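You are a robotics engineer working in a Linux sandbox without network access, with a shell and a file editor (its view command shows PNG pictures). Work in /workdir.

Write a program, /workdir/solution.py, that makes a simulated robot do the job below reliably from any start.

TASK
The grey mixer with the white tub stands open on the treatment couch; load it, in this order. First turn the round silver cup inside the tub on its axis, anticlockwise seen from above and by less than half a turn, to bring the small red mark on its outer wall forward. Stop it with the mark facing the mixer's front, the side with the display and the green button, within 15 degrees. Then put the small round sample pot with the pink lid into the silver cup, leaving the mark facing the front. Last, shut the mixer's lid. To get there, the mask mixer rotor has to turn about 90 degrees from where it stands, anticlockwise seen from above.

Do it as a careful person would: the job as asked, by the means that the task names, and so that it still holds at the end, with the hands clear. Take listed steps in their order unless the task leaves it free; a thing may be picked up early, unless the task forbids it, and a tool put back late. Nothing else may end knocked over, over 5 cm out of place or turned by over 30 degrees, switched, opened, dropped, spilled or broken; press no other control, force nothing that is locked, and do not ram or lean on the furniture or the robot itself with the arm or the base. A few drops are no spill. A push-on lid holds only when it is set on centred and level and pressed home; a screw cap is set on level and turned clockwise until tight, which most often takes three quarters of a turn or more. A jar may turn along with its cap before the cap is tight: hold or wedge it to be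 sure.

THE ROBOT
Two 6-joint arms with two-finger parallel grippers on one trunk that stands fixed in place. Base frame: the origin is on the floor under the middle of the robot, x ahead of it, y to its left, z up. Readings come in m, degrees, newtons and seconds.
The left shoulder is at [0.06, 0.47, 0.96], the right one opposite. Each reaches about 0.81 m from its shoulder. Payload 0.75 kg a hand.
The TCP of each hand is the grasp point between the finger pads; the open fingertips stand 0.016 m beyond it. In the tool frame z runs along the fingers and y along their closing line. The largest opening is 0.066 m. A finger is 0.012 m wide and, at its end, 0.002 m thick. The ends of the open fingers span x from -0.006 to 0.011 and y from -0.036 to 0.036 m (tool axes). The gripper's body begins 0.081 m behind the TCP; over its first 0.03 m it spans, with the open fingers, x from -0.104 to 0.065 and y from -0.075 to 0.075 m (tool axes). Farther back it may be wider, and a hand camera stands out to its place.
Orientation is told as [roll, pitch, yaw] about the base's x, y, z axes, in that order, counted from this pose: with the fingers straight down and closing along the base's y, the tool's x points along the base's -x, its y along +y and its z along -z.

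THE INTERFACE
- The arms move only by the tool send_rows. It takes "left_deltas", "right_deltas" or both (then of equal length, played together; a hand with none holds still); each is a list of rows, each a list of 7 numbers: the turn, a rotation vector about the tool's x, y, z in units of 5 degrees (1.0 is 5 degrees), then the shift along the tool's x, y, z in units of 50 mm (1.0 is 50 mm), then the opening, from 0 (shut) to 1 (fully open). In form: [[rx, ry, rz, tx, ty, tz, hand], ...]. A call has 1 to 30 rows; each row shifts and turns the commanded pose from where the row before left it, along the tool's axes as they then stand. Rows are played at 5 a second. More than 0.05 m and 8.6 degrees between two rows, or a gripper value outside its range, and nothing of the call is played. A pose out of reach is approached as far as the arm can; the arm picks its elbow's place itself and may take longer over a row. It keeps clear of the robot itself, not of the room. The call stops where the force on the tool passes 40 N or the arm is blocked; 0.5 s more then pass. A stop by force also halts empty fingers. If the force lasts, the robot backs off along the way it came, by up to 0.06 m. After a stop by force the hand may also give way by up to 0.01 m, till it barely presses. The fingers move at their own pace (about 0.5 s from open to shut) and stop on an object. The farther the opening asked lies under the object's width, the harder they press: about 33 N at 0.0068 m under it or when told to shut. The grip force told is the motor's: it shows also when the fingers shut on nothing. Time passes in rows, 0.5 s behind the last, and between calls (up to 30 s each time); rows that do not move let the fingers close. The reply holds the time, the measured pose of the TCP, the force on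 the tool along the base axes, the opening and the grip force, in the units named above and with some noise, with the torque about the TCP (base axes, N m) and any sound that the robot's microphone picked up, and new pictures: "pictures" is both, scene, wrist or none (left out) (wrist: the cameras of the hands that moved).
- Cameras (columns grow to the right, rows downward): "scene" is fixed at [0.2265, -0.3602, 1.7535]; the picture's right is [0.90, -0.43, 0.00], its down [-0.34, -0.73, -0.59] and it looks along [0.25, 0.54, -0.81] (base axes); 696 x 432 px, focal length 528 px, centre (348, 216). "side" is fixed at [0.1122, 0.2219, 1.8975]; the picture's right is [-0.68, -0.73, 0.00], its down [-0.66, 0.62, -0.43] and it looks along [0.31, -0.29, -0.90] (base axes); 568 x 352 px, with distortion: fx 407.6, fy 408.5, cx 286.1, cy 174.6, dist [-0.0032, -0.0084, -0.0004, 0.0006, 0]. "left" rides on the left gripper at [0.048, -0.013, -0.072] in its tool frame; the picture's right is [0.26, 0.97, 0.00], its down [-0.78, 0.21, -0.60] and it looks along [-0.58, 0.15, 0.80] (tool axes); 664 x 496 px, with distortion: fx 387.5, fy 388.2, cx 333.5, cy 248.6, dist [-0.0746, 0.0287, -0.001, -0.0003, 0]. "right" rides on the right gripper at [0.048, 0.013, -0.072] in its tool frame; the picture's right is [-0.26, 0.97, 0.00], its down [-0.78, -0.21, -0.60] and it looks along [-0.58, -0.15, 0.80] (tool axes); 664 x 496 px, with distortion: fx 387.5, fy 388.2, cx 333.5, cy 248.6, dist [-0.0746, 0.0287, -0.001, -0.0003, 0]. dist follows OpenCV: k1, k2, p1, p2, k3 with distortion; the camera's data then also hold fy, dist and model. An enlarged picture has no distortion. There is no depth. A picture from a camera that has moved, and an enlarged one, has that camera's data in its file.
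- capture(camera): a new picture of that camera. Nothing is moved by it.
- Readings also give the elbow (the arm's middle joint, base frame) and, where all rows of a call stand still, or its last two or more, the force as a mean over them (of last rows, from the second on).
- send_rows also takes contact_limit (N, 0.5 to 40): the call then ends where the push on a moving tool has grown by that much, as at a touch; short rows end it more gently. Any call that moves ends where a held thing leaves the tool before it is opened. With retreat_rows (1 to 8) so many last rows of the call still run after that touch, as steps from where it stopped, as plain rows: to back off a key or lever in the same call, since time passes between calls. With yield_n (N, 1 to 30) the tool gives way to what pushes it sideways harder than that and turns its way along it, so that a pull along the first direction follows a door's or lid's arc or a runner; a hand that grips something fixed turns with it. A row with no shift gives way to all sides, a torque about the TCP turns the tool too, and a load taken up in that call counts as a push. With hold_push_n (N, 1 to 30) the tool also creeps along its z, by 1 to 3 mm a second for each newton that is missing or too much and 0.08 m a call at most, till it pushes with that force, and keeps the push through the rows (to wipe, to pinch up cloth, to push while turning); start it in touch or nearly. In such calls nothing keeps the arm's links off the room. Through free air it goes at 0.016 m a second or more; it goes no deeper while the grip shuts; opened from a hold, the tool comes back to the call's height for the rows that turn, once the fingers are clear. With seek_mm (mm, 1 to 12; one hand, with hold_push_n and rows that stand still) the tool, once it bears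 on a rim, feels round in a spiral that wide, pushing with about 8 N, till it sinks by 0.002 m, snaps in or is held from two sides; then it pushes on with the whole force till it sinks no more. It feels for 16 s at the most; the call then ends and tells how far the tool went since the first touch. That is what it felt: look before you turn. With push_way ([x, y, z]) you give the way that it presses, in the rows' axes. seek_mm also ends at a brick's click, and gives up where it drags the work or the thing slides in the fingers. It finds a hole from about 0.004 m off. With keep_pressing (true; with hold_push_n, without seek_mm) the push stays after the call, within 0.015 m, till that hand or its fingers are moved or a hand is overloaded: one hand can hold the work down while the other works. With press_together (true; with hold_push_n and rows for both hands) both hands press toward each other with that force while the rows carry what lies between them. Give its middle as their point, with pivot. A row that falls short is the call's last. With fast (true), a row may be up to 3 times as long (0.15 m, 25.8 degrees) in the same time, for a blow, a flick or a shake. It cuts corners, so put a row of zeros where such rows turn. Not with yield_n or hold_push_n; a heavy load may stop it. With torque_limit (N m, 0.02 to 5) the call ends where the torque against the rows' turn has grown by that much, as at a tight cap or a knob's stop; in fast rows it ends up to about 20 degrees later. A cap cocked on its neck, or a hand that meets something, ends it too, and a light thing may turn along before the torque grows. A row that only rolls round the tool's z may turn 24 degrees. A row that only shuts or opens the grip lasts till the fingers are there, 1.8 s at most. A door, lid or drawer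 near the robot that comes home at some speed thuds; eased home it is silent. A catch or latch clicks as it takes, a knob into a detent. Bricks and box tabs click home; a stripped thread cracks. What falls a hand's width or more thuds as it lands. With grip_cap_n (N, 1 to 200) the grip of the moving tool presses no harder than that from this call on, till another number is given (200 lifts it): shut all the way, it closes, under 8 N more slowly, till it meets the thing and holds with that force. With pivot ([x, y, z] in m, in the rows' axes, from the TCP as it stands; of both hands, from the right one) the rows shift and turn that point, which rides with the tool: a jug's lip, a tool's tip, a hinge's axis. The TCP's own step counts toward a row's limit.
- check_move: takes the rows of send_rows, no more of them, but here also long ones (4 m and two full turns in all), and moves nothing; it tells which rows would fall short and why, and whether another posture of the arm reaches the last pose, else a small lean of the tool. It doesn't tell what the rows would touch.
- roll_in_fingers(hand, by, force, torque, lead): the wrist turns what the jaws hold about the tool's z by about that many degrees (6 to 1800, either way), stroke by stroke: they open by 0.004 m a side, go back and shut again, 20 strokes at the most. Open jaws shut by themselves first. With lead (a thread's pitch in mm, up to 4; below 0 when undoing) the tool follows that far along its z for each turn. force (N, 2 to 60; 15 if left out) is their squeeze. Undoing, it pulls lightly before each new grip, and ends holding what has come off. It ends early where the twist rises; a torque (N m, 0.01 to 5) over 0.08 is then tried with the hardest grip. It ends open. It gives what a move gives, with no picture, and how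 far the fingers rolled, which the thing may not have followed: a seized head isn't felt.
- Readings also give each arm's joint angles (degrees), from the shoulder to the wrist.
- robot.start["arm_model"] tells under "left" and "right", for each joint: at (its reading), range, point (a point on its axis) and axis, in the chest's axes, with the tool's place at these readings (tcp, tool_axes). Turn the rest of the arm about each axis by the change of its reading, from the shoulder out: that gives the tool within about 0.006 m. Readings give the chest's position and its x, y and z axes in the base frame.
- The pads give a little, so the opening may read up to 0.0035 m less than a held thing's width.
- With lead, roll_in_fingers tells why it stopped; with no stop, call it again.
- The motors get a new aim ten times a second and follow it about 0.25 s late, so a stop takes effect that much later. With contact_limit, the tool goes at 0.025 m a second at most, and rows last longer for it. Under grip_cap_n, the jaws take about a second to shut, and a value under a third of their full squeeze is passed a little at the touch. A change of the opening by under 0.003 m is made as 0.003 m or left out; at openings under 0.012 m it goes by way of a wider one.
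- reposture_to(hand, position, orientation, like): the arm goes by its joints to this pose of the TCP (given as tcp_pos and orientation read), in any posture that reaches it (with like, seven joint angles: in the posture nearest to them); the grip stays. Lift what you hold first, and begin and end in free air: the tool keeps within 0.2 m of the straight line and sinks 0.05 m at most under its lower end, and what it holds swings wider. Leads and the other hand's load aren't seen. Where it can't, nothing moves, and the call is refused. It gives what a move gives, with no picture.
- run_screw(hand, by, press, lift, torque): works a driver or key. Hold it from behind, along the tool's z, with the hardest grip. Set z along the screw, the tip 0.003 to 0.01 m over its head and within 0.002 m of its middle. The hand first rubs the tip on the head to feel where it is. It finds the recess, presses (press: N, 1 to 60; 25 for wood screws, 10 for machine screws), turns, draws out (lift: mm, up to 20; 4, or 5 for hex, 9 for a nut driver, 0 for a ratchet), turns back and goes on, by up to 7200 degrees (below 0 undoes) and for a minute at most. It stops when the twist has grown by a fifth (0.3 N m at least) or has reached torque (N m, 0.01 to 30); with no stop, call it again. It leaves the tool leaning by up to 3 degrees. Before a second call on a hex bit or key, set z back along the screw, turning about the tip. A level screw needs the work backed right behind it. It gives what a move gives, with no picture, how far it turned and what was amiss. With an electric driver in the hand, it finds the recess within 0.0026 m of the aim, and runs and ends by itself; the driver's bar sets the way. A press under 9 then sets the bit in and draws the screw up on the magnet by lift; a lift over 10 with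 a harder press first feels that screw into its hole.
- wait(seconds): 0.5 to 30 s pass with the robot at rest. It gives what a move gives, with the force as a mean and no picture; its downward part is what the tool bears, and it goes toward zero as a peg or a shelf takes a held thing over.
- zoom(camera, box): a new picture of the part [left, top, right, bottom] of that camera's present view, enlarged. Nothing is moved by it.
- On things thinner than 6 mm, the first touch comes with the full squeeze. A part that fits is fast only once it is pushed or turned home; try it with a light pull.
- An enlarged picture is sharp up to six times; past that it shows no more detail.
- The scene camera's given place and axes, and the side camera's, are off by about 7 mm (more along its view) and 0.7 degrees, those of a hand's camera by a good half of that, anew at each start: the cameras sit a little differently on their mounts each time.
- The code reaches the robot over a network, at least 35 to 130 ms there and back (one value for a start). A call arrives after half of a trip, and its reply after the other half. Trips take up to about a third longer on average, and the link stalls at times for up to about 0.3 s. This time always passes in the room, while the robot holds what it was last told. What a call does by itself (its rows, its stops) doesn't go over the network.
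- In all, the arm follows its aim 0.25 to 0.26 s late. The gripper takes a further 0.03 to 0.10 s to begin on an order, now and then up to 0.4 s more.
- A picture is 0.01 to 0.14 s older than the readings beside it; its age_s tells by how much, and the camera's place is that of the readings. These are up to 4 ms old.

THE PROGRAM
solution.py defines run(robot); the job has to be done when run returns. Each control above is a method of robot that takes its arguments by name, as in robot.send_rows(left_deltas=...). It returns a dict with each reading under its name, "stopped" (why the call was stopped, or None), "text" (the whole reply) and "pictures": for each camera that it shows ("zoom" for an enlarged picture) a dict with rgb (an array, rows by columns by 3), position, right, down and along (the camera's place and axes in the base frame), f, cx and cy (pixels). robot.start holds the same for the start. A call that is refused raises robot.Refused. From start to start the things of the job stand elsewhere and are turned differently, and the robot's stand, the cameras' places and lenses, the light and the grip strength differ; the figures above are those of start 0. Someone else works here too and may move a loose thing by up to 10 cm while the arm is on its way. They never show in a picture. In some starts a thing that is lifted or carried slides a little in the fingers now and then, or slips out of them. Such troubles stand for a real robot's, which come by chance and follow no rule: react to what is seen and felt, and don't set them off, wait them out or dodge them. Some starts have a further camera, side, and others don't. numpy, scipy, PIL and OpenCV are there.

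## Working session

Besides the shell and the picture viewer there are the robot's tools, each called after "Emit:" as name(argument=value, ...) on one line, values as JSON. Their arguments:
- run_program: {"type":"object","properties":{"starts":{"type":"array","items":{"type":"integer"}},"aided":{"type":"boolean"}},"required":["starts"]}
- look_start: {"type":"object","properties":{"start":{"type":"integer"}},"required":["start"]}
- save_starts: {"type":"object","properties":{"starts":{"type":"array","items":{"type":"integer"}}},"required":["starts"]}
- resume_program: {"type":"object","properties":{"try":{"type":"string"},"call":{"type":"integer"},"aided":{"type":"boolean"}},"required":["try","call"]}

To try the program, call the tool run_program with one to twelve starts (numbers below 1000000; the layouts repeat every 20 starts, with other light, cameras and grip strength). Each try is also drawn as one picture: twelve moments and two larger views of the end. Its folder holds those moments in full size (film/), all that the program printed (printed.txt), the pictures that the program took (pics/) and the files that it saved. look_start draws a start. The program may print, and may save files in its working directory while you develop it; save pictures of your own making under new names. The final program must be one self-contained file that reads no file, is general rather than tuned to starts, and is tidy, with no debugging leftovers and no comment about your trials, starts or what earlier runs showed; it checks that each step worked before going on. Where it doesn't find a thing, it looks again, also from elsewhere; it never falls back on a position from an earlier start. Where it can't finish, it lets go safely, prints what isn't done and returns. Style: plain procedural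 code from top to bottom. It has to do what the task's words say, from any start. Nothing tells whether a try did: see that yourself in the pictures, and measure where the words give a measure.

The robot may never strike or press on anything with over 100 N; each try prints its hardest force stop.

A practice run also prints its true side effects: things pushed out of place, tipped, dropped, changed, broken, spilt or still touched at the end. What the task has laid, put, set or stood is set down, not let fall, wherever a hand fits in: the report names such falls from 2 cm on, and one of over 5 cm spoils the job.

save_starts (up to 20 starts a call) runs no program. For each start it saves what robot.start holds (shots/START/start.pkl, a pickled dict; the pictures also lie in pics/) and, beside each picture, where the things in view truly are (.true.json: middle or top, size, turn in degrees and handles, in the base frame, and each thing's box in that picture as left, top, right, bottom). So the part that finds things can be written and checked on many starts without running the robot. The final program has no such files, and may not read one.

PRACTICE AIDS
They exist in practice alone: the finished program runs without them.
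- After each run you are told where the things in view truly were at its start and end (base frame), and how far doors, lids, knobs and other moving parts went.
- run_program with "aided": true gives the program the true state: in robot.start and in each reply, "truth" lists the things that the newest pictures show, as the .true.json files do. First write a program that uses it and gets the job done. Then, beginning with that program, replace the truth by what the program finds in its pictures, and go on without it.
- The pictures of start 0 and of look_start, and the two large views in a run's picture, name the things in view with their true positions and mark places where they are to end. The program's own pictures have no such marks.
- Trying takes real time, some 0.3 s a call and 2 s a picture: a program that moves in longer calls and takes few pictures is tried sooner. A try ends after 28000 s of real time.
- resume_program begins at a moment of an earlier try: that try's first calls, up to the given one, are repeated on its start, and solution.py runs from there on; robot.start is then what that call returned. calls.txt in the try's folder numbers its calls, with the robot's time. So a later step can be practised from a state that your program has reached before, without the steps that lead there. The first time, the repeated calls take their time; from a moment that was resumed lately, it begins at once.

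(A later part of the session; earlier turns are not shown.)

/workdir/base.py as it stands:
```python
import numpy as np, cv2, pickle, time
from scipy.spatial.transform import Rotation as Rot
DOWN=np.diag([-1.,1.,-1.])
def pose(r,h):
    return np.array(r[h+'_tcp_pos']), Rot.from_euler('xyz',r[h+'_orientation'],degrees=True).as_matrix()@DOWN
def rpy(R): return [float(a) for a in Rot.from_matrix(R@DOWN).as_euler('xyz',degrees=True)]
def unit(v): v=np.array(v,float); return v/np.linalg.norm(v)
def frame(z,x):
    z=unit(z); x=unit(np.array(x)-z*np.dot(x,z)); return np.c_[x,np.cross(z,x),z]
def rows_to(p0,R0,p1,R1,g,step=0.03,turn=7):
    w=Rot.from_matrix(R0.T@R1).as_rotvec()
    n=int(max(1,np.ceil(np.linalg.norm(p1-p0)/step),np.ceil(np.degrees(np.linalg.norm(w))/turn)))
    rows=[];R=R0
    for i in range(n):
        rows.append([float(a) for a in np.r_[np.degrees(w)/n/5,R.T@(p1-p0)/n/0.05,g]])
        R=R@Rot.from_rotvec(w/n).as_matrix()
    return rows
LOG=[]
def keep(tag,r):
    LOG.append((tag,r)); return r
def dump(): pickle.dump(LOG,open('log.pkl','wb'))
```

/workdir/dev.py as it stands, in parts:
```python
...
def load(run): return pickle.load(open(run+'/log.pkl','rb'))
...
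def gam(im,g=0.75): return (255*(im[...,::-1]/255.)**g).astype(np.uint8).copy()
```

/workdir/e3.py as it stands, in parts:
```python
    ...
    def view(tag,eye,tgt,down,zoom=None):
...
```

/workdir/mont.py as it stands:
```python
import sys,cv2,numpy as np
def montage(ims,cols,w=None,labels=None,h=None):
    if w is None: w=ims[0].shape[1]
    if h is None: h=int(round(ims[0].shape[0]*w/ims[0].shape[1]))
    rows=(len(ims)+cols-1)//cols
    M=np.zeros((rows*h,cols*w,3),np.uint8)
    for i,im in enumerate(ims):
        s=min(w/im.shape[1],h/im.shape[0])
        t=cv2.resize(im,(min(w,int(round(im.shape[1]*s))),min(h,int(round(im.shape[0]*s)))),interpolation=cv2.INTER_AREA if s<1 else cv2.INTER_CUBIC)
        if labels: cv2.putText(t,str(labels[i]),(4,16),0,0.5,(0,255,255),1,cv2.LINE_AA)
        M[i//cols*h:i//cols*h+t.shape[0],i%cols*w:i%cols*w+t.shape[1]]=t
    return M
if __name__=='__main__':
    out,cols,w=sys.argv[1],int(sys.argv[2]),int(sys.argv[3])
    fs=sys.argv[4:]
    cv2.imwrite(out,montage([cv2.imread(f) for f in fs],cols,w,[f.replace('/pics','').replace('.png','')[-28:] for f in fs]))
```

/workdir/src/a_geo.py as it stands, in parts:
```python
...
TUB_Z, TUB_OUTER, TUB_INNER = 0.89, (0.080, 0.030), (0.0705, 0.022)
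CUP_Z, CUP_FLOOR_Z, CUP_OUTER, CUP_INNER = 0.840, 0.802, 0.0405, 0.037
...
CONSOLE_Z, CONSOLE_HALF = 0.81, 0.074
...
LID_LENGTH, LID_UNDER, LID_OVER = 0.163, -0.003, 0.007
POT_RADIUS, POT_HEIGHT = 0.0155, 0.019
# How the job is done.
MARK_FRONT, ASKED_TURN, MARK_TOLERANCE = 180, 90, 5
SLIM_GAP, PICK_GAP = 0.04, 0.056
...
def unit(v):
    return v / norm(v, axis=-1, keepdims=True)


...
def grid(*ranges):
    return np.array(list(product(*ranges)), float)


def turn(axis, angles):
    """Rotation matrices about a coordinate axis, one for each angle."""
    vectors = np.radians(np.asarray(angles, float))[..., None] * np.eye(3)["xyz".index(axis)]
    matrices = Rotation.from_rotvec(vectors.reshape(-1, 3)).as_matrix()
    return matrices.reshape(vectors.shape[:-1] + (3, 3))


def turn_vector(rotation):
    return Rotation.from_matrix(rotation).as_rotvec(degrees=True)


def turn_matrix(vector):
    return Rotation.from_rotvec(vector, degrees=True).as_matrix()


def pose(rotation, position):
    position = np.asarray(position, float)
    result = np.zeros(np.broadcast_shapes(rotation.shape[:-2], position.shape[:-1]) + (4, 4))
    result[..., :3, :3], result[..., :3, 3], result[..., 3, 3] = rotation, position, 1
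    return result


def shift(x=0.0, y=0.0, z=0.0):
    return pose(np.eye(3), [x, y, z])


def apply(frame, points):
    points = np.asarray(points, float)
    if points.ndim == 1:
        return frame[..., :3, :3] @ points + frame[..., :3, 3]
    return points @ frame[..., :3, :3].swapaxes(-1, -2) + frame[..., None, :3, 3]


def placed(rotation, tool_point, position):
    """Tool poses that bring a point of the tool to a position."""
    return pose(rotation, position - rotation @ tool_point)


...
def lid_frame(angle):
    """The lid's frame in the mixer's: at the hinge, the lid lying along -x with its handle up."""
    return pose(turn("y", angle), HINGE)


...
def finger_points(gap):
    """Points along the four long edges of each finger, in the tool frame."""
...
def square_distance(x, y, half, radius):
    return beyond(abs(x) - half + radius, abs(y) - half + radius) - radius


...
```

View /workdir/v/b.png

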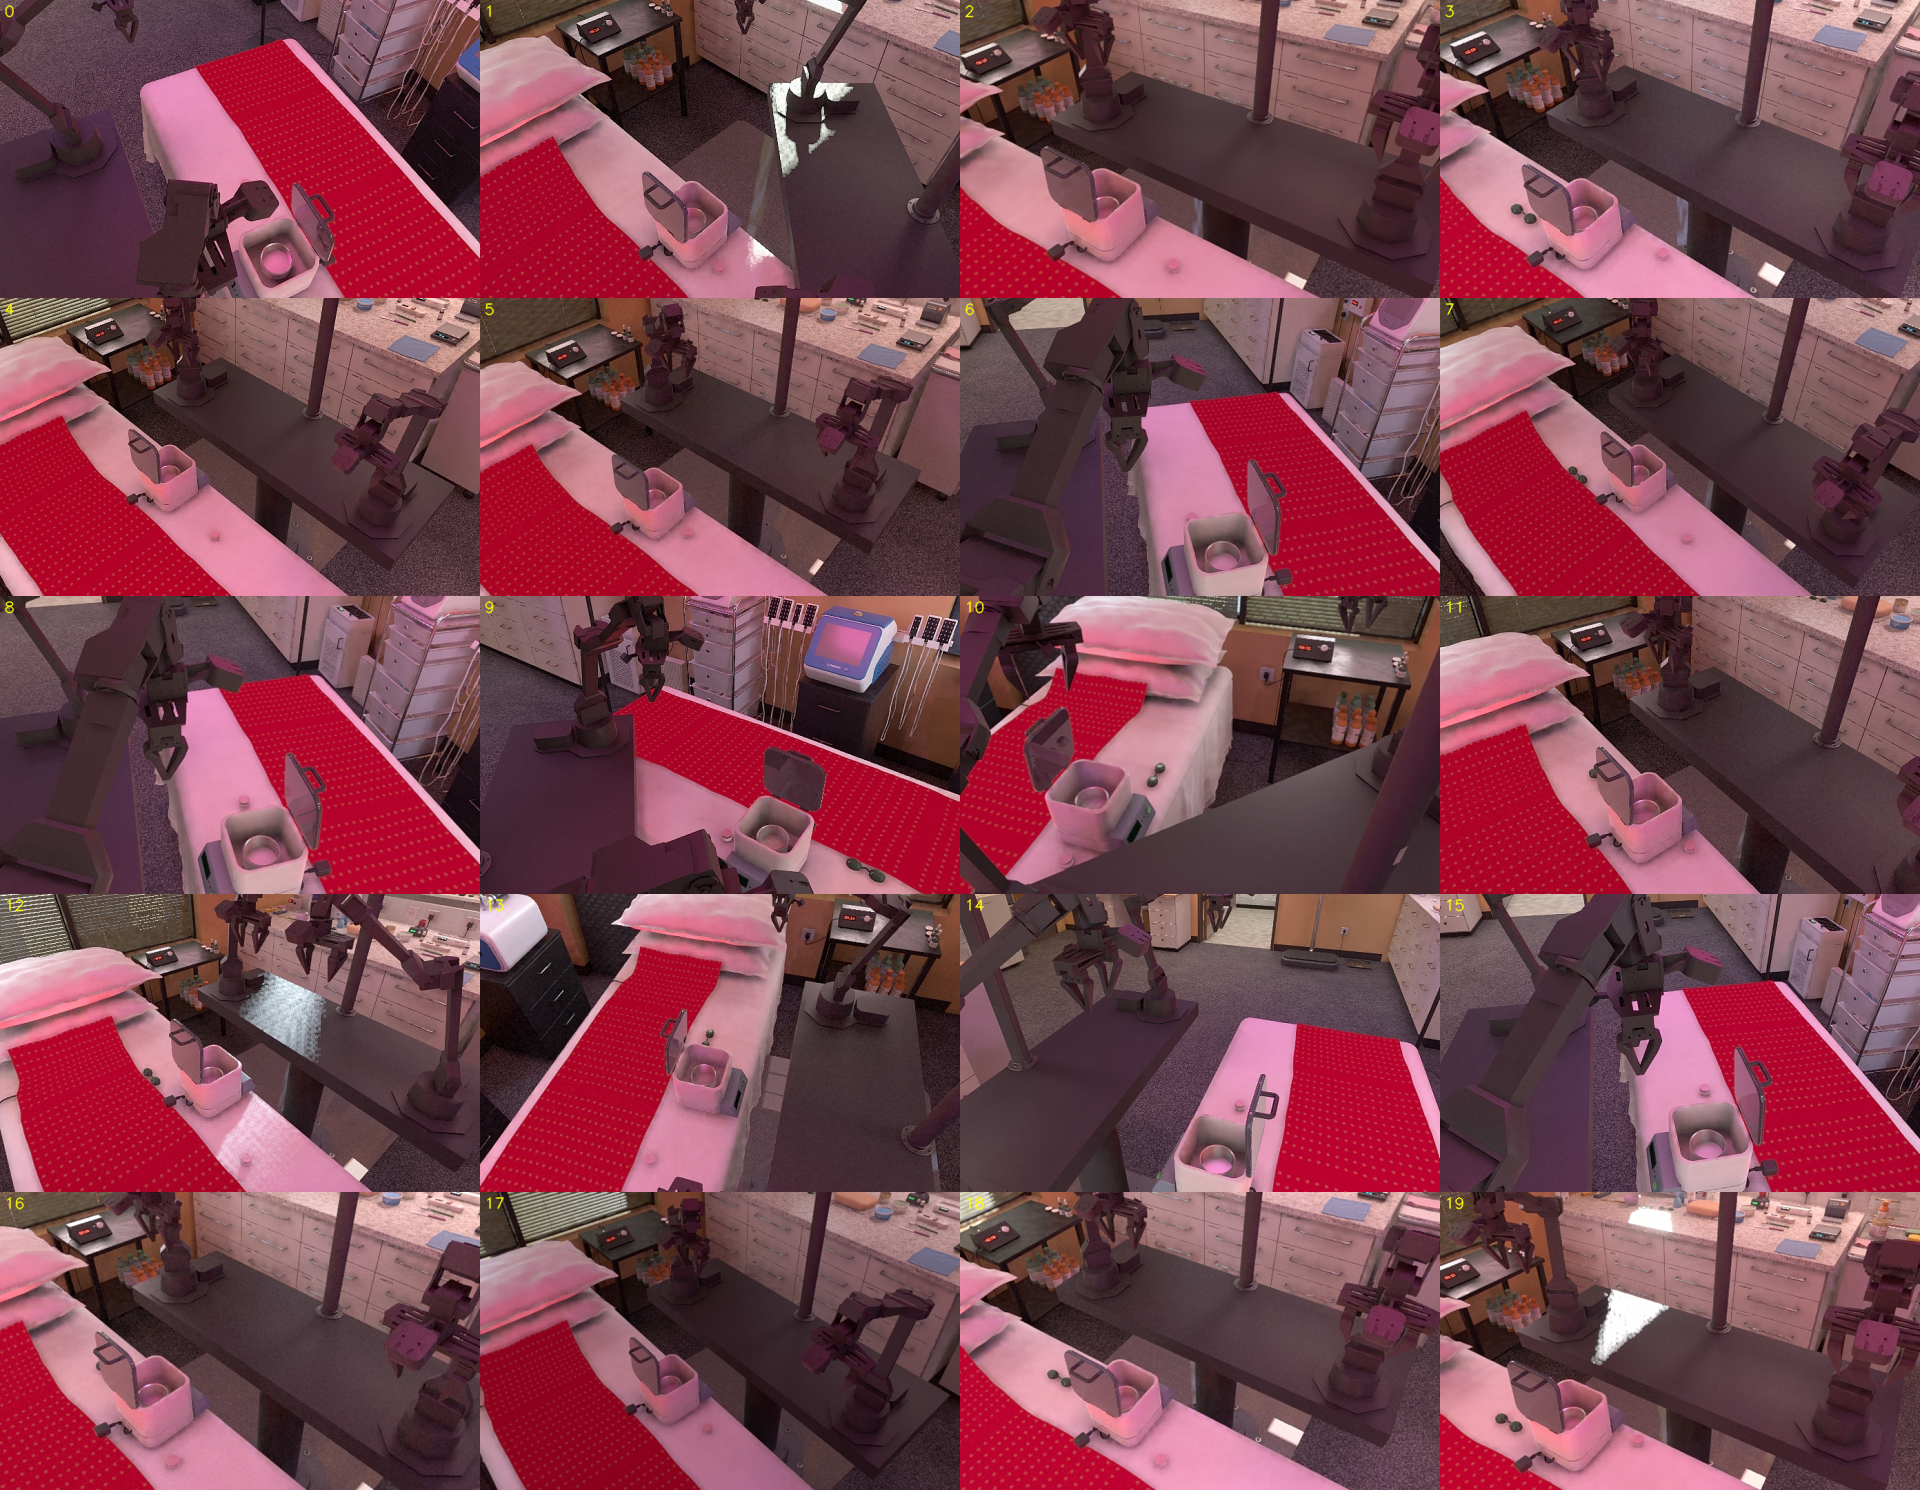

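```bash
cd /workdir && python - <<'E'
from dev import *
ims=[];lab=[]
L=dict(load('runs/003_start10'))
for t in ('topz','toplz','leftz','pot','potz'):
    for n,p in L[t]['pictures'].items(): ims.append(gam(p['rgb']));lab.append(t)
for r in ('004_start2','004_start14'):
    L=dict(load('runs/'+r))
    for t in ('diag','side'):
        for n,p in L[t]['pictures'].items(): ims.append(gam(p['rgb']));lab.append(r+t)
cv2.imwrite('v/a.png',montage(ims,3,600,lab,450))
E
```

```text
(no output)
```

View /workdir/v/a.png

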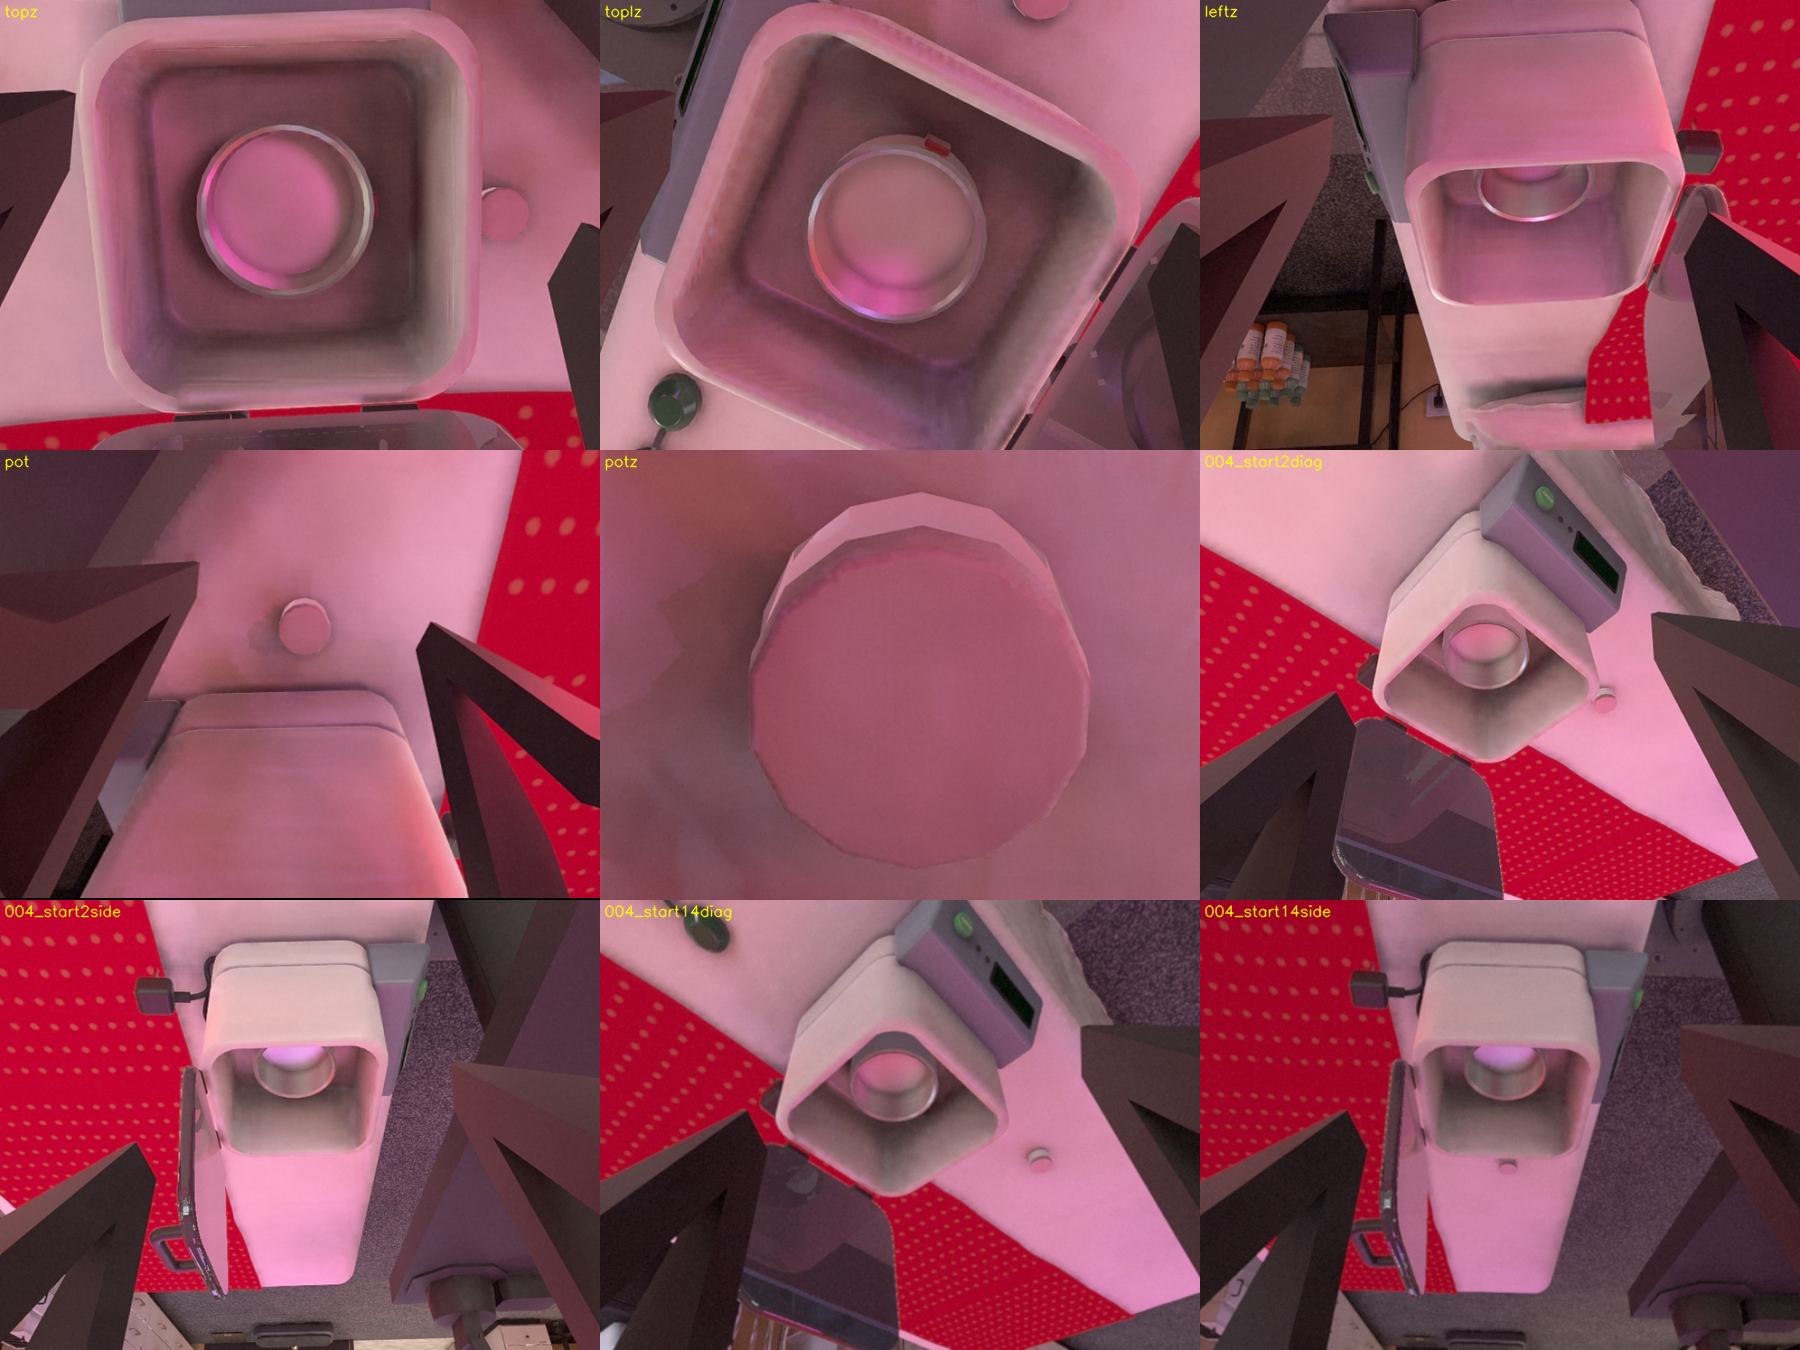

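```bash
cd /workdir && python - <<'E'
from dev import *
s=pickle.load(open('shots/0/start.pkl','rb'))
print(s.keys()); print(s['arm_model']['right'])
print({k:(v if k!='rgb' else v.shape) for k,v in s['pictures']['right'].items()})
L=dict(load('runs/003_start10'))
for t in ('pot','potz'):
    for n,p in L[t]['pictures'].items(): print(t,n,{k:(v if k!='rgb' else v.shape) for k,v in p.items()})
print(L['potz'].keys()); print(L['pot']['text'])
print([t for t in L['pot']['truth'] if 'pot' in t['name']])
E
cat e2.py | head -40
```

```text
dict_keys(['stopped', 'text', 'time', 'left_tcp_pos', 'left_orientation', 'left_force', 'left_moment', 'left_finger_gap', 'left_grasp_force', 'left_joint angles', 'left_elbow', 'right_tcp_pos', 'right_orientation', 'right_force', 'right_moment', 'right_finger_gap', 'right_grasp_force', 'right_joint angles', 'right_elbow', 'chest position', 'chest axes', 'pictures', 'arm_model'])
{'at': [59.54, 11.44, 0.0, 47.39, -0.03, 121.73, 59.4], 'range': [[-175.0, 175.0], [-104.0, 70.0], [0.0, 0.0], [2.0, 178.0], [-175.0, 175.0], [-105.0, 126.0], [-175.0, 175.0]], 'point': [[0.06, -0.47, -0.0481], [0.06, -0.47, 0.0], [0.06, -0.47, 0.0], [0.1198, -0.3684, 0.2822], [0.2065, -0.2209, 0.3857], [0.2499, -0.1471, 0.4375], [0.2494, -0.148, 0.3327]], 'axis': [[0.0, 0.0, 1.0], [-0.862, 0.507, 0.0], [0.0, 0.0, 0.0], [-0.862, 0.507, 0.0], [0.4338, 0.7376, 0.5175], [-0.8618, 0.5072, -0.0005], [-0.0046, -0.0088, -1.0]], 'slides': [False, False, False, False, False, False, False], 'tcp': [0.2491, -0.1489, 0.2377], 'tool_axes': [[-1.0, -0.0013, 0.0038], [-0.0013, 1.0, -0.0088], [-0.0038, -0.0088, -1.0]]}
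{'position': array([ 0.2021, -0.1364,  1.2703]), 'right': array([ 0.2549,  0.967 , -0.0081]), 'down': array([ 0.7778, -0.2001,  0.5957]), 'along': array([ 0.5745, -0.1581, -0.8031]), 'f': 387.5, 'cx': 333.5, 'cy': 248.6, 'fy': 388.2, 'dist': array([-0.0746,  0.0287, -0.001 , -0.0003,  0.    ]), 'model': 'radial', 'age_s': 0.107, 'rgb': (496, 664, 3)}
pot left {'position': array([0.2105, 0.4328, 0.9498]), 'right': array([0.7051, 0.7091, 0.0032]), 'down': array([ 0.6129, -0.6117,  0.5002]), 'along': array([ 0.3565, -0.3507, -0.8659]), 'f': 387.5, 'cx': 333.5, 'cy': 248.6, 'fy': 388.2, 'dist': array([-0.0746,  0.0287, -0.001 , -0.0003,  0.    ]), 'model': 'radial', 'age_s': 0.013, 'rgb': (496, 664, 3)}
potz zoom {'position': array([0.2105, 0.4328, 0.9498]), 'right': array([0.7051, 0.7091, 0.0032]), 'down': array([ 0.6129, -0.6117,  0.5001]), 'along': array([ 0.3565, -0.3507, -0.866 ]), 'f': 2561.5, 'cx': 328.5, 'cy': 607.2, 'age_s': 0.026, 'rgb': (498, 664, 3)}
dict_keys(['stopped', 'text', '6.61 times; it has an f, cx and cy of its own', 'truth', 'pictures'])
taken
[{'name': 'sample pot of cream', 'centre': [0.267, 0.376, 0.749], 'size': [0.031, 0.031, 0.019], 'yaw': -112.0, 'tilt': 0, 'foot_top_z': [0.74, 0.759]}]
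def run(robot):
    s=robot.start
    T={t['name']:t for t in s['truth']}
    c=np.array(T['mask mixer rotor']['pivot']); c[2]=0
    a=np.radians(T['mask mixer rotor cup']['yaw']-90)
    M=Rot.from_euler('z',a).as_matrix()
    h='left' if c[1]>0 else 'right'
    p,R=pose(s,h); cam=s['pictures'][h]
    cp=R.T@(cam['position']-p); cR=R.T@np.c_[cam['right'],cam['down'],cam['along']]
    print(cp,cR)
    def view(tag,eye,tgt,down,zoom=None):
        eye=c+M@np.array(eye); tgt=c+M@np.array(tgt)
        z=unit(tgt-eye); y=M@np.array(down,float); y=unit(y-z*(y@z))
        C=np.c_[np.cross(y,z),y,z]@Rot.from_euler('x',-8,degrees=True).as_matrix()
        R=C@cR.T; p=eye-R@cp
        try: r=robot.reposture_to(hand=h,position=[float(x) for x in p],orientation=rpy(R))
        except robot.Refused as e: print(tag,e); return
        robot.wait(seconds=0.5)
        r=keep(tag,robot.capture(camera=h)); print(tag,np.round(p,3),np.round(rpy(R)))
        if zoom: keep(tag+'z',robot.zoom(camera=h,box=zoom))
    view('top',[-0.04,0,1.2],[0,0,0.85],[1,0,0],[184,80,484,304])
    view('topl',[-0.02,0.10,1.18],[0,0,0.85],[0.5,-1,0],[184,80,484,304])
    view('front',[-0.2,0.0,1.15],[0,0,0.88],[1,0,0],[134,50,534,350])
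    view('left',[-0.03,0.3,1.1],[-0.02,0,0.88],[0,-1,0],[134,50,534,350])
    view('left2',[0.0,0.36,0.98],[0.0,0,0.9],[0,-1,-1],[134,20,534,320])
    pp=M.T@(np.array(T['sample pot of cream']['centre'])-c)
    view('pot',pp+[0,0.08,0.2],pp,[0,-1,0],[284,157,384,232])
    for n in ('scene','side'):
        b=[t for t in robot.capture(camera=n)['truth'] if t['name']=='mask mixer rotor']
    dump()
```

```bash
cd /workdir && cat > src/b_see.py <<'E'


# ---------------------------------------------------------------- outlines of things
# An outline is a list of short pieces, each given by two points, as seen from a given eye.

def pieces(points):
    return np.stack([points, points + 0.001 * unit(np.gradient(points, axis=0))], 1)


def straight(start, end, count):
    return pieces(np.linspace(start, end, 2 * count + 1)[1::2])


def ring(z, half, radius, count):
    """A level square with round corners, anticlockwise. It is a circle if half equals radius."""
    angles = np.radians(np.repeat([0, 90, 180, 270], 16) + np.tile(np.linspace(0, 90, 16), 4))
    corners = np.repeat([[1, 1], [-1, 1], [-1, -1], [1, -1]], 16, 0) * (half - radius)
    path = corners + radius * np.c_[np.cos(angles), np.sin(angles)]
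    path = np.r_[path, path[:1]]
    way = np.r_[0, np.cumsum(norm(np.diff(path, axis=0), axis=1))]
    stops = (np.arange(count)[:, None] + 0.5) * way[-1] / count + [0, 0.001]
    return np.stack([np.interp(stops, way, path[:, 0]), np.interp(stops, way, path[:, 1]),
                     np.full(stops.shape, z)], -1)


def facing(edges, eye):
    """Which pieces of a ring turn their outer side to the eye."""
    outward = np.cross(edges[:, 1] - edges[:, 0], [0, 0, 1])
    return (outward * (eye - edges[:, 0])).sum(1) > 0


def near_side(edges, eye):
    return edges[facing(edges, eye)]


def far_side(edges, eye):
    return edges[~facing(edges, eye)]


def sight_crossing(points, eye, z):
    """Where the lines of sight to some points pass a given height."""
    return points + (eye - points) * ((z - points[:, 2]) / (eye[2] - points[:, 2]))[:, None]


def seen_in_tub(points, eye):
    x, y, _ = sight_crossing(points, eye, TUB_Z).T
    return (square_distance(x, y, *TUB_INNER) < -0.002) | (eye[2] < TUB_Z)


def mixer_outline(eye, lid):
    cup = np.r_[far_side(ring(CUP_Z, CUP_OUTER, CUP_OUTER, 48), eye),
                near_side(ring(CUP_Z, CUP_INNER, CUP_INNER, 48), eye)]
    foot = near_side(ring(0.747, *TUB_OUTER, 40), eye)
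    parts = [far_side(ring(TUB_Z - 0.001, *TUB_OUTER, 64), eye), foot[foot[:, 0, 0] > -0.06]]
    if lid > 20:
        parts += [near_side(ring(TUB_Z, *TUB_INNER, 56), eye), cup[seen_in_tub(cup[:, 0], eye)]]
    if eye[0] < -0.1 or abs(eye[1]) > 0.3:
        for side in (-CONSOLE_HALF, CONSOLE_HALF):
            if eye[0] < -0.1 or side * eye[1] > 0:
                parts += [straight([-0.085, side, CONSOLE_Z], [-0.113, side, CONSOLE_Z], 3),
                          straight([-0.113, side, CONSOLE_Z], [-0.134, side, 0.758], 4)]
    if eye[0] < -0.1:
        corners = np.array([[-0.1273, 0, 0.7747], [-0.1273, 0.0634, 0.7747],
                            [-0.1172, 0.0634, 0.7997], [-0.1172, 0, 0.7997]])
        parts += [straight(corners[k - 1], corners[k], 3 + 3 * (k % 2)) for k in range(4)]
        parts.append(straight([-0.134, -0.07, 0.758], [-0.134, 0.07, 0.758], 10))
    body = np.concatenate(parts)

    middle = lid_frame(lid) @ shift(x=0.079 - LID_LENGTH)
    eye, points = apply(inv(middle), eye), apply(inv(middle), body[:, 0])
    x, y, _ = sight_crossing(points, eye, 0).T
    hidden = (points[:, 2] * eye[2] < 0) & (square_distance(x, y, 0.079, 0.03) < 0.004)
    near, far = (LID_OVER, LID_UNDER) if eye[2] < 0 else (LID_UNDER, LID_OVER)
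    rim = np.r_[near_side(ring(near, 0.079, 0.03, 56), eye), far_side(ring(far, 0.079, 0.03, 56), eye)]
    return np.r_[body[~hidden], apply(middle, rim)]


def pot_outline(eye):
    """The pot standing at the origin: its top, the lower edge of its lid, and its foot."""
    return np.r_[ring(POT_HEIGHT, POT_RADIUS, POT_RADIUS, 32),
                 near_side(ring(0.011, POT_RADIUS, POT_RADIUS, 24), eye),
                 near_side(ring(0.0005, POT_RADIUS - 0.0005, POT_RADIUS - 0.0005, 24), eye)]


def finger_outline(gap):
    """The ends of both fingers, in the tool frame."""
    outer, inner = np.array([0.0084, 0.0028, 0.016]), np.array([-0.0013, 0.0002, 0.016])
    up_outer, up_inner = np.array([0.203, 0.426, -1]), np.array([-0.356, 0.096, -1])
    finger = np.r_[straight(inner + [0.001, 0, 0], inner + [0.0087, 0, 0], 6),
                   straight(outer + 0.001 * up_outer, outer + 0.022 * up_outer, 12),
                   straight(inner + 0.002 * up_inner, inner + 0.030 * up_inner, 12)] + [0, gap / 2, 0]
    return np.r_[finger, finger * [1, -1, 1]]


# ---------------------------------------------------------------- finding outlines in pictures

def blur(image, sigma):
    return cv2.GaussianBlur(image, (0, 0), sigma)


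def camera_pose(picture):
    axes = np.c_[picture["right"], picture["down"], picture["along"]]
    return pose(Rotation.from_matrix(axes).as_matrix(), picture["position"])


def view_of(picture, camera):
    """A picture without distortion, with the strength of its edges in twelve directions."""
    rgb, f, centre = picture["rgb"], picture["f"], np.array([picture["cx"], picture["cy"]])
    if "dist" in picture:
        lens, ideal = (np.array([[f, 0, centre[0]], [0, fy, centre[1]], [0, 0, 1]])
                       for fy in (picture["fy"], f))
        rgb = cv2.undistort(rgb, lens, np.array(picture["dist"]), None, ideal)
    tone = blur(np.sqrt(rgb.astype(np.float32) / 255), 0.8)
    slope = (cv2.Sobel(tone, cv2.CV_32F, 1, 0) + 1j * cv2.Sobel(tone, cv2.CV_32F, 0, 1)) / 4
    tensor = (slope ** 2).sum(2)
    tensor = blur(tensor.real.copy(), 1.2) + 1j * blur(tensor.imag.copy(), 1.2)
    strengths = [np.sqrt(np.maximum(0, (tensor * np.exp(-1j * np.pi * k / 6)).real)) for k in range(12)]
    maps = np.array([blur(cv2.dilate(each / (each + FAINT_EDGE), np.ones((3, 3))), 1.5)
                     for each in strengths], np.float32)
    free = np.pad(np.ones(np.array(rgb.shape[:2]) - 8, np.uint8), 4)
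    return SimpleNamespace(tone=tone, maps=maps - maps.mean(0), free=free, f=f, centre=centre,
                           camera=camera, eye=camera[:3, 3])


def project(view, points):
    """The pixels of points given in the camera's frame. Points behind it fall far outside."""
    return view.centre + view.f * points[..., :2] / np.maximum(points[..., 2:], 1e-6)


def pixels_of(view, points):
    return project(view, apply(inv(view.camera), points))


def cells_of(view, pixels):
    height, width = view.free.shape
    cells = np.clip(pixels + 0.5, 0, [width - 1, height - 1]).astype(int)
    return cells[..., 1], cells[..., 0]


def tones_at(view, pixels):
    x, y = np.moveaxis(np.clip(pixels, -9, 9999).astype(np.float32), -1, 0)
    return cv2.remap(view.tone, x.copy(), y.copy(), cv2.INTER_LINEAR, borderMode=cv2.BORDER_REPLICATE)


def cover(view, points):
    """Leave out the part of a view that a thing, given by points on it, stands in front of."""
    points = apply(inv(view.camera), points)
    hull = cv2.convexHull(project(view, points[points[:, 2] > 0.01]).astype(np.int32))
    cv2.fillConvexPoly(view.free, hull, 0)
    cv2.polylines(view.free, [hull], True, 0, 10)


def traced(view, edges, poses):
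    """The pixels of an outline at each of its poses, and the direction across it there."""
    starts, ends = (project(view, apply(inv(view.camera) @ poses, edges[:, k])) for k in (0, 1))
    return starts, (ends - starts)[..., ::-1] * [-1, 1]


def edge_offsets(view, pixels, across, reach):
    """How far across each piece the picture's nearest edge lies, and how clear that edge is."""
    steps = np.arange(-reach - 1, reach + 2)
    probes = pixels[:, None] + across[:, None] * steps[:, None]
    along = across[:, None, ::-1] * [-2, 2]
    tones = sum(tones_at(view, probes + k * along) for k in (-1, 0, 1)) / 3
    slopes = norm(tones[:, 2:] - tones[:, :-2], axis=2)
    before, here, after = slopes[:, :-2], slopes[:, 1:-1], slopes[:, 2:]
    peaks = (here >= before) & (here > after)
    merit = peaks * np.minimum(here, 4 * FAINT_EDGE) * np.exp(-(steps[2:-2] / reach) ** 2 * 1.4)
    best = np.arange(len(pixels)), merit.argmax(1)
    fine = (before - after)[best] / np.minimum(before - 2 * here + after, -1e-9)[best] / 2
    clearness = peaks[best] * np.minimum(here[best] / (2 * FAINT_EDGE), 1)
    return steps[2:-2][best[1]] + np.clip(fine, -0.5, 0.5), clearness


def locate(view, outline, guess, trials, sway):
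    """Fit an outline to a view, beginning with the best of some trial changes to a guessed pose.

    A trial is a turn about z and a shift. Sway tells how far off the guess may be: in tilt, in
    turn, sideways and in height. The fit holds the pose, the number of pieces that lie on an edge,
    and their share of the pieces in sight.
    """
    edges = outline(apply(inv(guess), view.eye))
    pivot = edges.mean((0, 1))
    sway = np.array(sway)[[0, 0, 1, 2, 2, 3]]

    def poses(changes):
        return guess @ placed(turn_matrix(changes[..., :3]), pivot, pivot + changes[..., 3:])

    trials = np.pad(trials, ((0, 0), (2, 0)))
    scores = []
    for batch in np.array_split(trials, len(trials) // 1000 + 1):
        pixels, across = traced(view, edges[::1 + len(edges) // 130], poses(batch))
        ways = np.rint(np.arctan2(across[..., 1], across[..., 0]) * 12 / np.pi).astype(int) % 12
        cells = cells_of(view, pixels)
        scores += list((view.maps[(ways, *cells)] * view.free[cells]).sum(1))
    change = trials[np.argmax(scores)]

    for reach in (9, 7, 5, 4, 3, 3):
        pixels, across = traced(view, edges, poses(change + 1e-4 * np.eye(7, 6, -1) * sway))
        across, in_sight = unit(across[0] + 1e-12), view.free[cells_of(view, pixels[0])]
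        offsets, clearness = edge_offsets(view, pixels[0], across, reach)
        slopes = ((pixels[1:] - pixels[0]) * across).sum(2) / 1e-4
        step = np.zeros(6)
        for _ in range(8):
            misses = offsets - step @ slopes
            weighted = slopes * in_sight * clearness ** 2 / (1 + (5 * misses / reach) ** 2)
            step = np.linalg.solve(weighted @ slopes.T + np.eye(6), weighted @ offsets - change / sway)
        change = change + step * sway
    count = (in_sight * clearness * np.exp(-(misses / 1.2) ** 2)).sum()
    return SimpleNamespace(pose=poses(change), count=count, share=count / max(in_sight.sum(), 1))


def around(reach, step):
    return np.arange(-round(reach / step), round(reach / step) + 1) * step
E
sed -i 's/^MARK_FRONT, ASKED_TURN/FAINT_EDGE = 0.02\nMARK_FRONT, ASKED_TURN/' src/a_geo.py
cat > tsee.py <<'E'
import pickle,json,glob,time,sys
exec(open('src/a_geo.py').read()+open('src/b_see.py').read())
from mont import montage
def truth_of(i):
    T={}
    for f in glob.glob(f'shots/{i}/pics/*.true.json'):
        for t in json.load(open(f))['things']: T[t['name']]=t
    c=T['mask mixer rotor']['pivot']
    return pose(turn('z',T['mask mixer rotor cup']['yaw']-90),[c[0],c[1],0]),np.array(T['sample pot of cream']['centre'])
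def draw(view,outline,P,im=None,k=1,col=(0,255,0)):
    if im is None: im=cv2.resize((255*view.tone[...,::-1]**1.5).astype(np.uint8),None,fx=k,fy=k,interpolation=cv2.INTER_CUBIC)
    e=outline(apply(inv(P),view.eye));px,_=traced(view,e,P)
    for u,f in zip(px,view.free[cells_of(view,px)]):
        if abs(u).max()<3000: cv2.circle(im,tuple(np.int32(((u+.5)*k-.5)*8)),8,col if f else (255,0,0),-1,cv2.LINE_AA,3)
    return im
if __name__=='__main__':
  ims=[]
  cam=sys.argv[1]
  for i in map(int,sys.argv[2:]):
    s=pickle.load(open(f'shots/{i}/start.pkl','rb'));M,pot=truth_of(i);t=time.time()
    p=s['pictures'][cam];v=view_of(p,camera_pose(p));ol=lambda eye:mixer_outline(eye,85)
    trials=grid([-4,4],around(.15,.01),around(.15,.01),[0])
    fits=[locate(v,ol,pose(turn('z',yaw),[x,y,0]),trials,(.7,20,.3,.007)) for x,y,yaw in grid([.32,.56],[-.39,-.13,.13,.39],around(90,15))]
    fits.sort(key=lambda f:-f.count)
    b=fits[0];b2=locate(v,ol,b.pose,grid([0],[0],[0],[0]),(.7,20,.3,.007))
    def err(f): 
        D=inv(M)@f.pose;return '%s yaw %.1f n%.0f s%.2f'%(np.round((apply(D,[0,0,.85])-[0,0,.85])*1000),turn_vector(D[:3,:3])[2],f.count,f.share)
    oth=[f for f in fits if norm(apply(inv(M)@f.pose,[0,0,.85])[:2])>.04 or abs(turn_vector((inv(M)@f.pose)[:3,:3])[2])>20][0]
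    print(i,err(b),'|',err(b2),'| other',err(oth),'%.1fs'%(time.time()-t),flush=True)
    u=pixels_of(v,apply(M,[0,0,.9]));im=draw(v,ol,b2.pose,k=2);x,y=np.clip(np.int32(u*2)-[190,190],0,None)
    ims.append(im[y:y+380,x:x+380])
  cv2.imwrite('v/a.png',montage(ims,5,380,h=380))
E
OMP_NUM_THREADS=1 python tsee.py scene $(seq 0 19)
```

```text
0 [ 9. -6.  2.] yaw 0.1 n151 s0.76 | [ 9. -6.  3.] yaw 0.1 n150 s0.75 | other [230. 619.  -5.] yaw 85.4 n102 s0.50 2.3s
1 [-16.   4.   3.] yaw -0.6 n111 s0.80 | [-16.   3.   4.] yaw -0.7 n130 s0.87 | other [-427. -358.   -5.] yaw -40.0 n105 s0.53 2.2s
2 [-6. 14. 12.] yaw -1.4 n96 s0.84 | [-6. 14. 13.] yaw -1.4 n119 s0.88 | other [-18.  -4. -13.] yaw -91.6 n90 s0.45 2.1s
3 [  0.   1. -10.] yaw -0.6 n134 s0.84 | [ -0.   0. -10.] yaw -0.6 n129 s0.90 | other [ 2.  4. -6.] yaw -89.6 n110 s0.52 2.1s
4 [ -1. -22.   2.] yaw -0.3 n126 s0.90 | [ -0. -21.   3.] yaw -0.3 n131 s0.90 | other [ -2. -23.   0.] yaw -91.3 n108 s0.53 2.1s
5 [  1.  -5. -10.] yaw -0.6 n122 s0.91 | [  0.  -6. -12.] yaw -0.6 n127 s0.90 | other [ 6.  3. -1.] yaw -85.9 n101 s0.47 2.2s
6 [-10.   8.  -9.] yaw -0.3 n167 s0.86 | [-10.   8.  -9.] yaw -0.2 n167 s0.87 | other [-10.   7.  -8.] yaw 89.4 n97 s0.58 2.2s
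7 [ 13. -14.  -3.] yaw -0.6 n126 s0.89 | [ 13. -14.  -3.] yaw -0.7 n131 s0.89 | other [ 15. -11.   0.] yaw -89.1 n112 s0.53 2.2s
8 [-10.  10.  -2.] yaw 0.4 n165 s0.84 | [-9. 10. -3.] yaw 0.5 n167 s0.85 | other [-9. 11. -3.] yaw 90.5 n106 s0.60 2.2s
9 [ 4. -1. 11.] yaw 0.2 n153 s0.78 | [ 4. -1. 12.] yaw 0.2 n157 s0.80 | other [262. 409.   5.] yaw 1.7 n101 s0.53 2.2s
10 [15. 10. -1.] yaw 0.2 n152 s0.72 | [15. 10. -0.] yaw 0.2 n151 s0.73 | other [10. 19.  5.] yaw -86.8 n94 s0.46 2.2s
11 [-0. -7. -7.] yaw -0.3 n138 s0.86 | [-0. -8. -7.] yaw -0.3 n131 s0.88 | other [ 0. -6. -6.] yaw -88.4 n108 s0.53 2.2s
12 [ -4. -23.  -1.] yaw 0.2 n116 s0.91 | [ -4. -22.  -0.] yaw 0.1 n126 s0.89 | other [ -6. -24. -10.] yaw -82.1 n92 s0.47 2.1s
13 [-13.   5.  10.] yaw -0.8 n168 s0.80 | [-14.   6.  12.] yaw -0.8 n169 s0.78 | other [-9. -4. -3.] yaw -25.8 n96 s0.45 2.3s
14 [ -0. -11.  -1.] yaw 0.8 n120 s0.79 | [ -1. -11.  -2.] yaw 0.7 n125 s0.81 | other [-201.  123.   -7.] yaw 94.4 n95 s0.46 2.2s
15 [ 6. 12. 10.] yaw -0.3 n159 s0.81 | [ 6. 11. 10.] yaw -0.2 n163 s0.84 | other [254. 606.  -9.] yaw 17.3 n92 s0.49 2.2s
16 [-2. -4.  3.] yaw -0.6 n103 s0.85 | [-2. -3.  4.] yaw -0.6 n129 s0.85 | other [-177. -348.  -10.] yaw -92.6 n95 s0.50 2.2s
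17 [-9. 11.  1.] yaw -0.5 n137 s0.86 | [-9. 12.  1.] yaw -0.5 n131 s0.88 | other [-10.   9.  -1.] yaw -89.0 n102 s0.49 2.2s
18 [ -7.  -1. -14.] yaw -0.8 n127 s0.80 | [ -8.  -1. -15.] yaw -0.7 n124 s0.86 | other [ -7.   0. -12.] yaw -89.7 n106 s0.50 2.2s
19 [  7. -21.  -6.] yaw -89.2 n100 s0.49 | [  6. -21.  -7.] yaw -89.4 n102 s0.49 | other [  7. -21.  -6.] yaw -89.2 n100 s0.49 2.1s
```

```bash
cd /workdir && sed -i 's/fits.sort(key=lambda f:-f.count)/fits.sort(key=lambda f:-f.count*f.share)/' tsee.py && OMP_NUM_THREADS=1 python tsee.py scene 19 2 16 && OMP_NUM_THREADS=1 python tsee.py side $(seq 0 19)
```

```text
19 [  1. -32. -23.] yaw 0.7 n97 s0.70 | [ -0. -34. -27.] yaw 0.8 n98 s0.73 | other [  7. -21.  -6.] yaw -89.2 n100 s0.49 2.2s
2 [-6. 14. 12.] yaw -1.4 n96 s0.84 | [-6. 14. 13.] yaw -1.4 n119 s0.88 | other [-18.  -4. -13.] yaw -91.6 n90 s0.45 2.1s
16 [-2. -4.  3.] yaw -0.6 n103 s0.85 | [-2. -3.  4.] yaw -0.6 n129 s0.85 | other [-177. -348.  -10.] yaw -92.6 n95 s0.50 2.1s
0 [ 9. 12. -1.] yaw 0.3 n163 s0.75 | [ 9. 12. -1.] yaw 0.2 n157 s0.73 | other [213. 400.  -7.] yaw 86.4 n100 s0.46 2.3s
1 [10. -7.  2.] yaw -0.3 n162 s0.75 | [ 9. -6.  8.] yaw -0.2 n155 s0.75 | other [261. 108. -15.] yaw -16.1 n105 s0.49 2.2s
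2 [-3. 16. -6.] yaw 2.0 n122 s0.57 | [-3.  9. -7.] yaw -0.5 n137 s0.65 | other [171. 435.   1.] yaw 93.5 n108 s0.51 2.4s
3 [4. 6. 5.] yaw -0.9 n159 s0.74 | [3. 6. 6.] yaw -1.0 n157 s0.73 | other [205. 495.   2.] yaw 84.8 n103 s0.47 2.2s
4 [-5. -5. -8.] yaw 0.0 n161 s0.75 | [ -4.  -8. -13.] yaw -0.1 n161 s0.74 | other [140. 393.  -1.] yaw -90.9 n93 s0.54 2.2s
5 [-5. -5.  3.] yaw -0.8 n174 s0.81 | [-5. -5.  4.] yaw -0.7 n172 s0.80 | other [-6. -4.  6.] yaw 88.2 n108 s0.71 2.3s
6 [ 4.  1. -3.] yaw 0.7 n120 s0.58 | [ 5.  1. -7.] yaw 0.8 n121 s0.58 | other [203. 225.  -7.] yaw 80.1 n106 s0.49 2.3s
7 [-5. -0. -5.] yaw -0.9 n164 s0.76 | [-5. -1. -7.] yaw -0.9 n162 s0.76 | other [201. 321.  11.] yaw -53.1 n115 s0.53 2.3s
8 [ 1.  5. -3.] yaw -0.4 n151 s0.70 | [ 1.  4. -5.] yaw -0.5 n151 s0.70 | other [195. 414.  -5.] yaw 88.3 n123 s0.57 2.3s
9 [ 2.  0. -1.] yaw -0.5 n160 s0.75 | [ 2.  0. -1.] yaw -0.5 n158 s0.74 | other [196.  49.  -4.] yaw -51.0 n104 s0.49 2.3s
10 [-7. -1. -2.] yaw -0.7 n158 s0.74 | [-8.  1.  2.] yaw 0.1 n151 s0.73 | other [-7.  1.  1.] yaw -92.7 n115 s0.63 2.2s
11 [ 3.  0. -1.] yaw 0.1 n165 s0.76 | [ 3.  1. -0.] yaw 0.0 n162 s0.75 | other [2. 3. 6.] yaw 87.1 n92 s0.57 2.2s
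12 [ 6. -1. -5.] yaw -2.2 n93 s0.58 | [ 5. -2. -8.] yaw -0.1 n113 s0.67 | other [ 3. -4. -6.] yaw 26.1 n82 s0.47 2.0s
13 [7. 3. 2.] yaw -0.4 n159 s0.73 | [6. 4. 5.] yaw -0.4 n157 s0.76 | other [194. 296. -11.] yaw 92.3 n99 s0.50 2.1s
14 [-3. -7. -5.] yaw -0.5 n166 s0.77 | [-3. -7. -6.] yaw -0.6 n161 s0.75 | other [119. 283.   0.] yaw -85.1 n115 s0.54 2.2s
15 [ 7.  6. -9.] yaw -0.8 n163 s0.75 | [  8.   5. -13.] yaw -0.8 n158 s0.73 | other [213. 364.  -9.] yaw -88.3 n88 s0.52 2.1s
16 [-10.   2.  -1.] yaw 0.2 n163 s0.76 | [-10.   2.  -1.] yaw 0.2 n163 s0.76 | other [-9.  2. -1.] yaw 91.4 n108 s0.65 2.1s
17 [-5.  2. -4.] yaw -0.8 n143 s0.66 | [-5.  3. -2.] yaw -0.5 n145 s0.70 | other [-5.  2. -7.] yaw 90.2 n97 s0.61 2.2s
18 [-12.   1.  -3.] yaw 0.4 n122 s0.57 | [-11.  -0.  -8.] yaw 0.3 n127 s0.60 | other [-1.  2. -3.] yaw 85.8 n96 s0.54 2.1s
19 [ 1. -5. -4.] yaw 0.2 n161 s0.75 | [ 0. -4. -2.] yaw 0.2 n155 s0.75 | other [ 0. -5. -0.] yaw 90.3 n112 s0.66 2.2s
```

```bash
cd /workdir && cat > t2.py <<'E'
from tsee import *
def readpose(r,h): return pose(Rotation.from_euler('xyz',r[h+'_orientation'],degrees=True).as_matrix()@FINGERS_DOWN,r[h+'_tcp_pos'])
L=dict(pickle.load(open('runs/005_start2/log.pkl','rb')));M,pot=truth_of(2)
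s=pickle.load(open('shots/2/start.pkl','rb'));h='right'
p=s['pictures'][h];mount=inv(readpose(s,h))@camera_pose(p)
print(L['above'].keys())
v=view_of(p,mount);t=time.time()
f=locate(v,lambda e:finger_outline(.066),np.eye(4),grid([0],*[around(.01,.001)]*3),(.3,.3,.004,.004));print(np.round(f.pose,4),f.share,time.time()-t)
true_mount=inv(f.pose)@mount
ims=[draw(v,lambda e:finger_outline(.066),f.pose)]
err=np.eye(4)
for tag,g in (('above',.04),('near',.04),('in',.04),('open',.06),('rolled',.06)):
    p=L[tag]['pictures'][h];read=camera_pose(p)@inv(mount);tool=err@read
    v=view_of(p,tool@true_mount)
    for fp in finger_points(g): cover(v,apply(tool,fp))
    ol=lambda eye:mixer_outline(eye,85);d=norm(v.eye-apply(M,[0,0,CUP_Z]));t=time.time()
    f=locate(v,ol,M,grid(around(6,3),around(d*.2,d*.012),around(d*.2,d*.012),around(.01,.005)),(3,3,.015,.01))
    new=M@inv(f.pose)@tool;err=new@inv(read)
    print(tag,np.round((new-read)[:3,3]*1000,1),np.round(turn_vector(err[:3,:3]),1),np.round(apply(inv(M),new[:3,3]),4),'%.0f %.2f'%(f.count,f.share),time.time()-t)
    ims.append(draw(v,ol,f.pose))
cv2.imwrite('v/b.png',montage(ims,3,640))
E
OMP_NUM_THREADS=1 python t2.py
```

```text
dict_keys(['stopped', 'text', 'taken', 'truth', 'pictures'])
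[[ 1.0e+00  3.9e-03 -1.8e-03 -3.0e-03]
 [-3.9e-03  1.0e+00 -3.1e-03 -9.0e-04]
 [ 1.8e-03  3.1e-03  1.0e+00 -2.1e-03]
 [ 0.0e+00  0.0e+00  0.0e+00  1.0e+00]] 0.9088414962747993 0.04885125160217285
above [-1.3 -1.1  3.7] [ 0.7  2.8 -0.4] [-0.0207 -0.0017  0.9641] 46 0.62 0.2338566780090332
near [-3.1  0.9  4.5] [-1.1  3.7 -1.5] [-0.0088 -0.0013  0.8949] 30 0.57 0.23201227188110352
in [-4.  -1.3 -0.8] [ 1.8  2.  -1.3] [-7.000e-04 -1.700e-03  8.426e-01] 22 0.66 0.22513675689697266
open [-4.1 -1.1 -1. ] [ 2.2  1.7 -1.4] [-0.0011  0.0022  0.8438] 26 0.70 0.22269892692565918
rolled [-4.9 -3.5 -1.3] [ 1.4  1.7 -0.8] [-1.800e-03 -5.000e-04  8.476e-01] 32 0.77 0.22658538818359375
```

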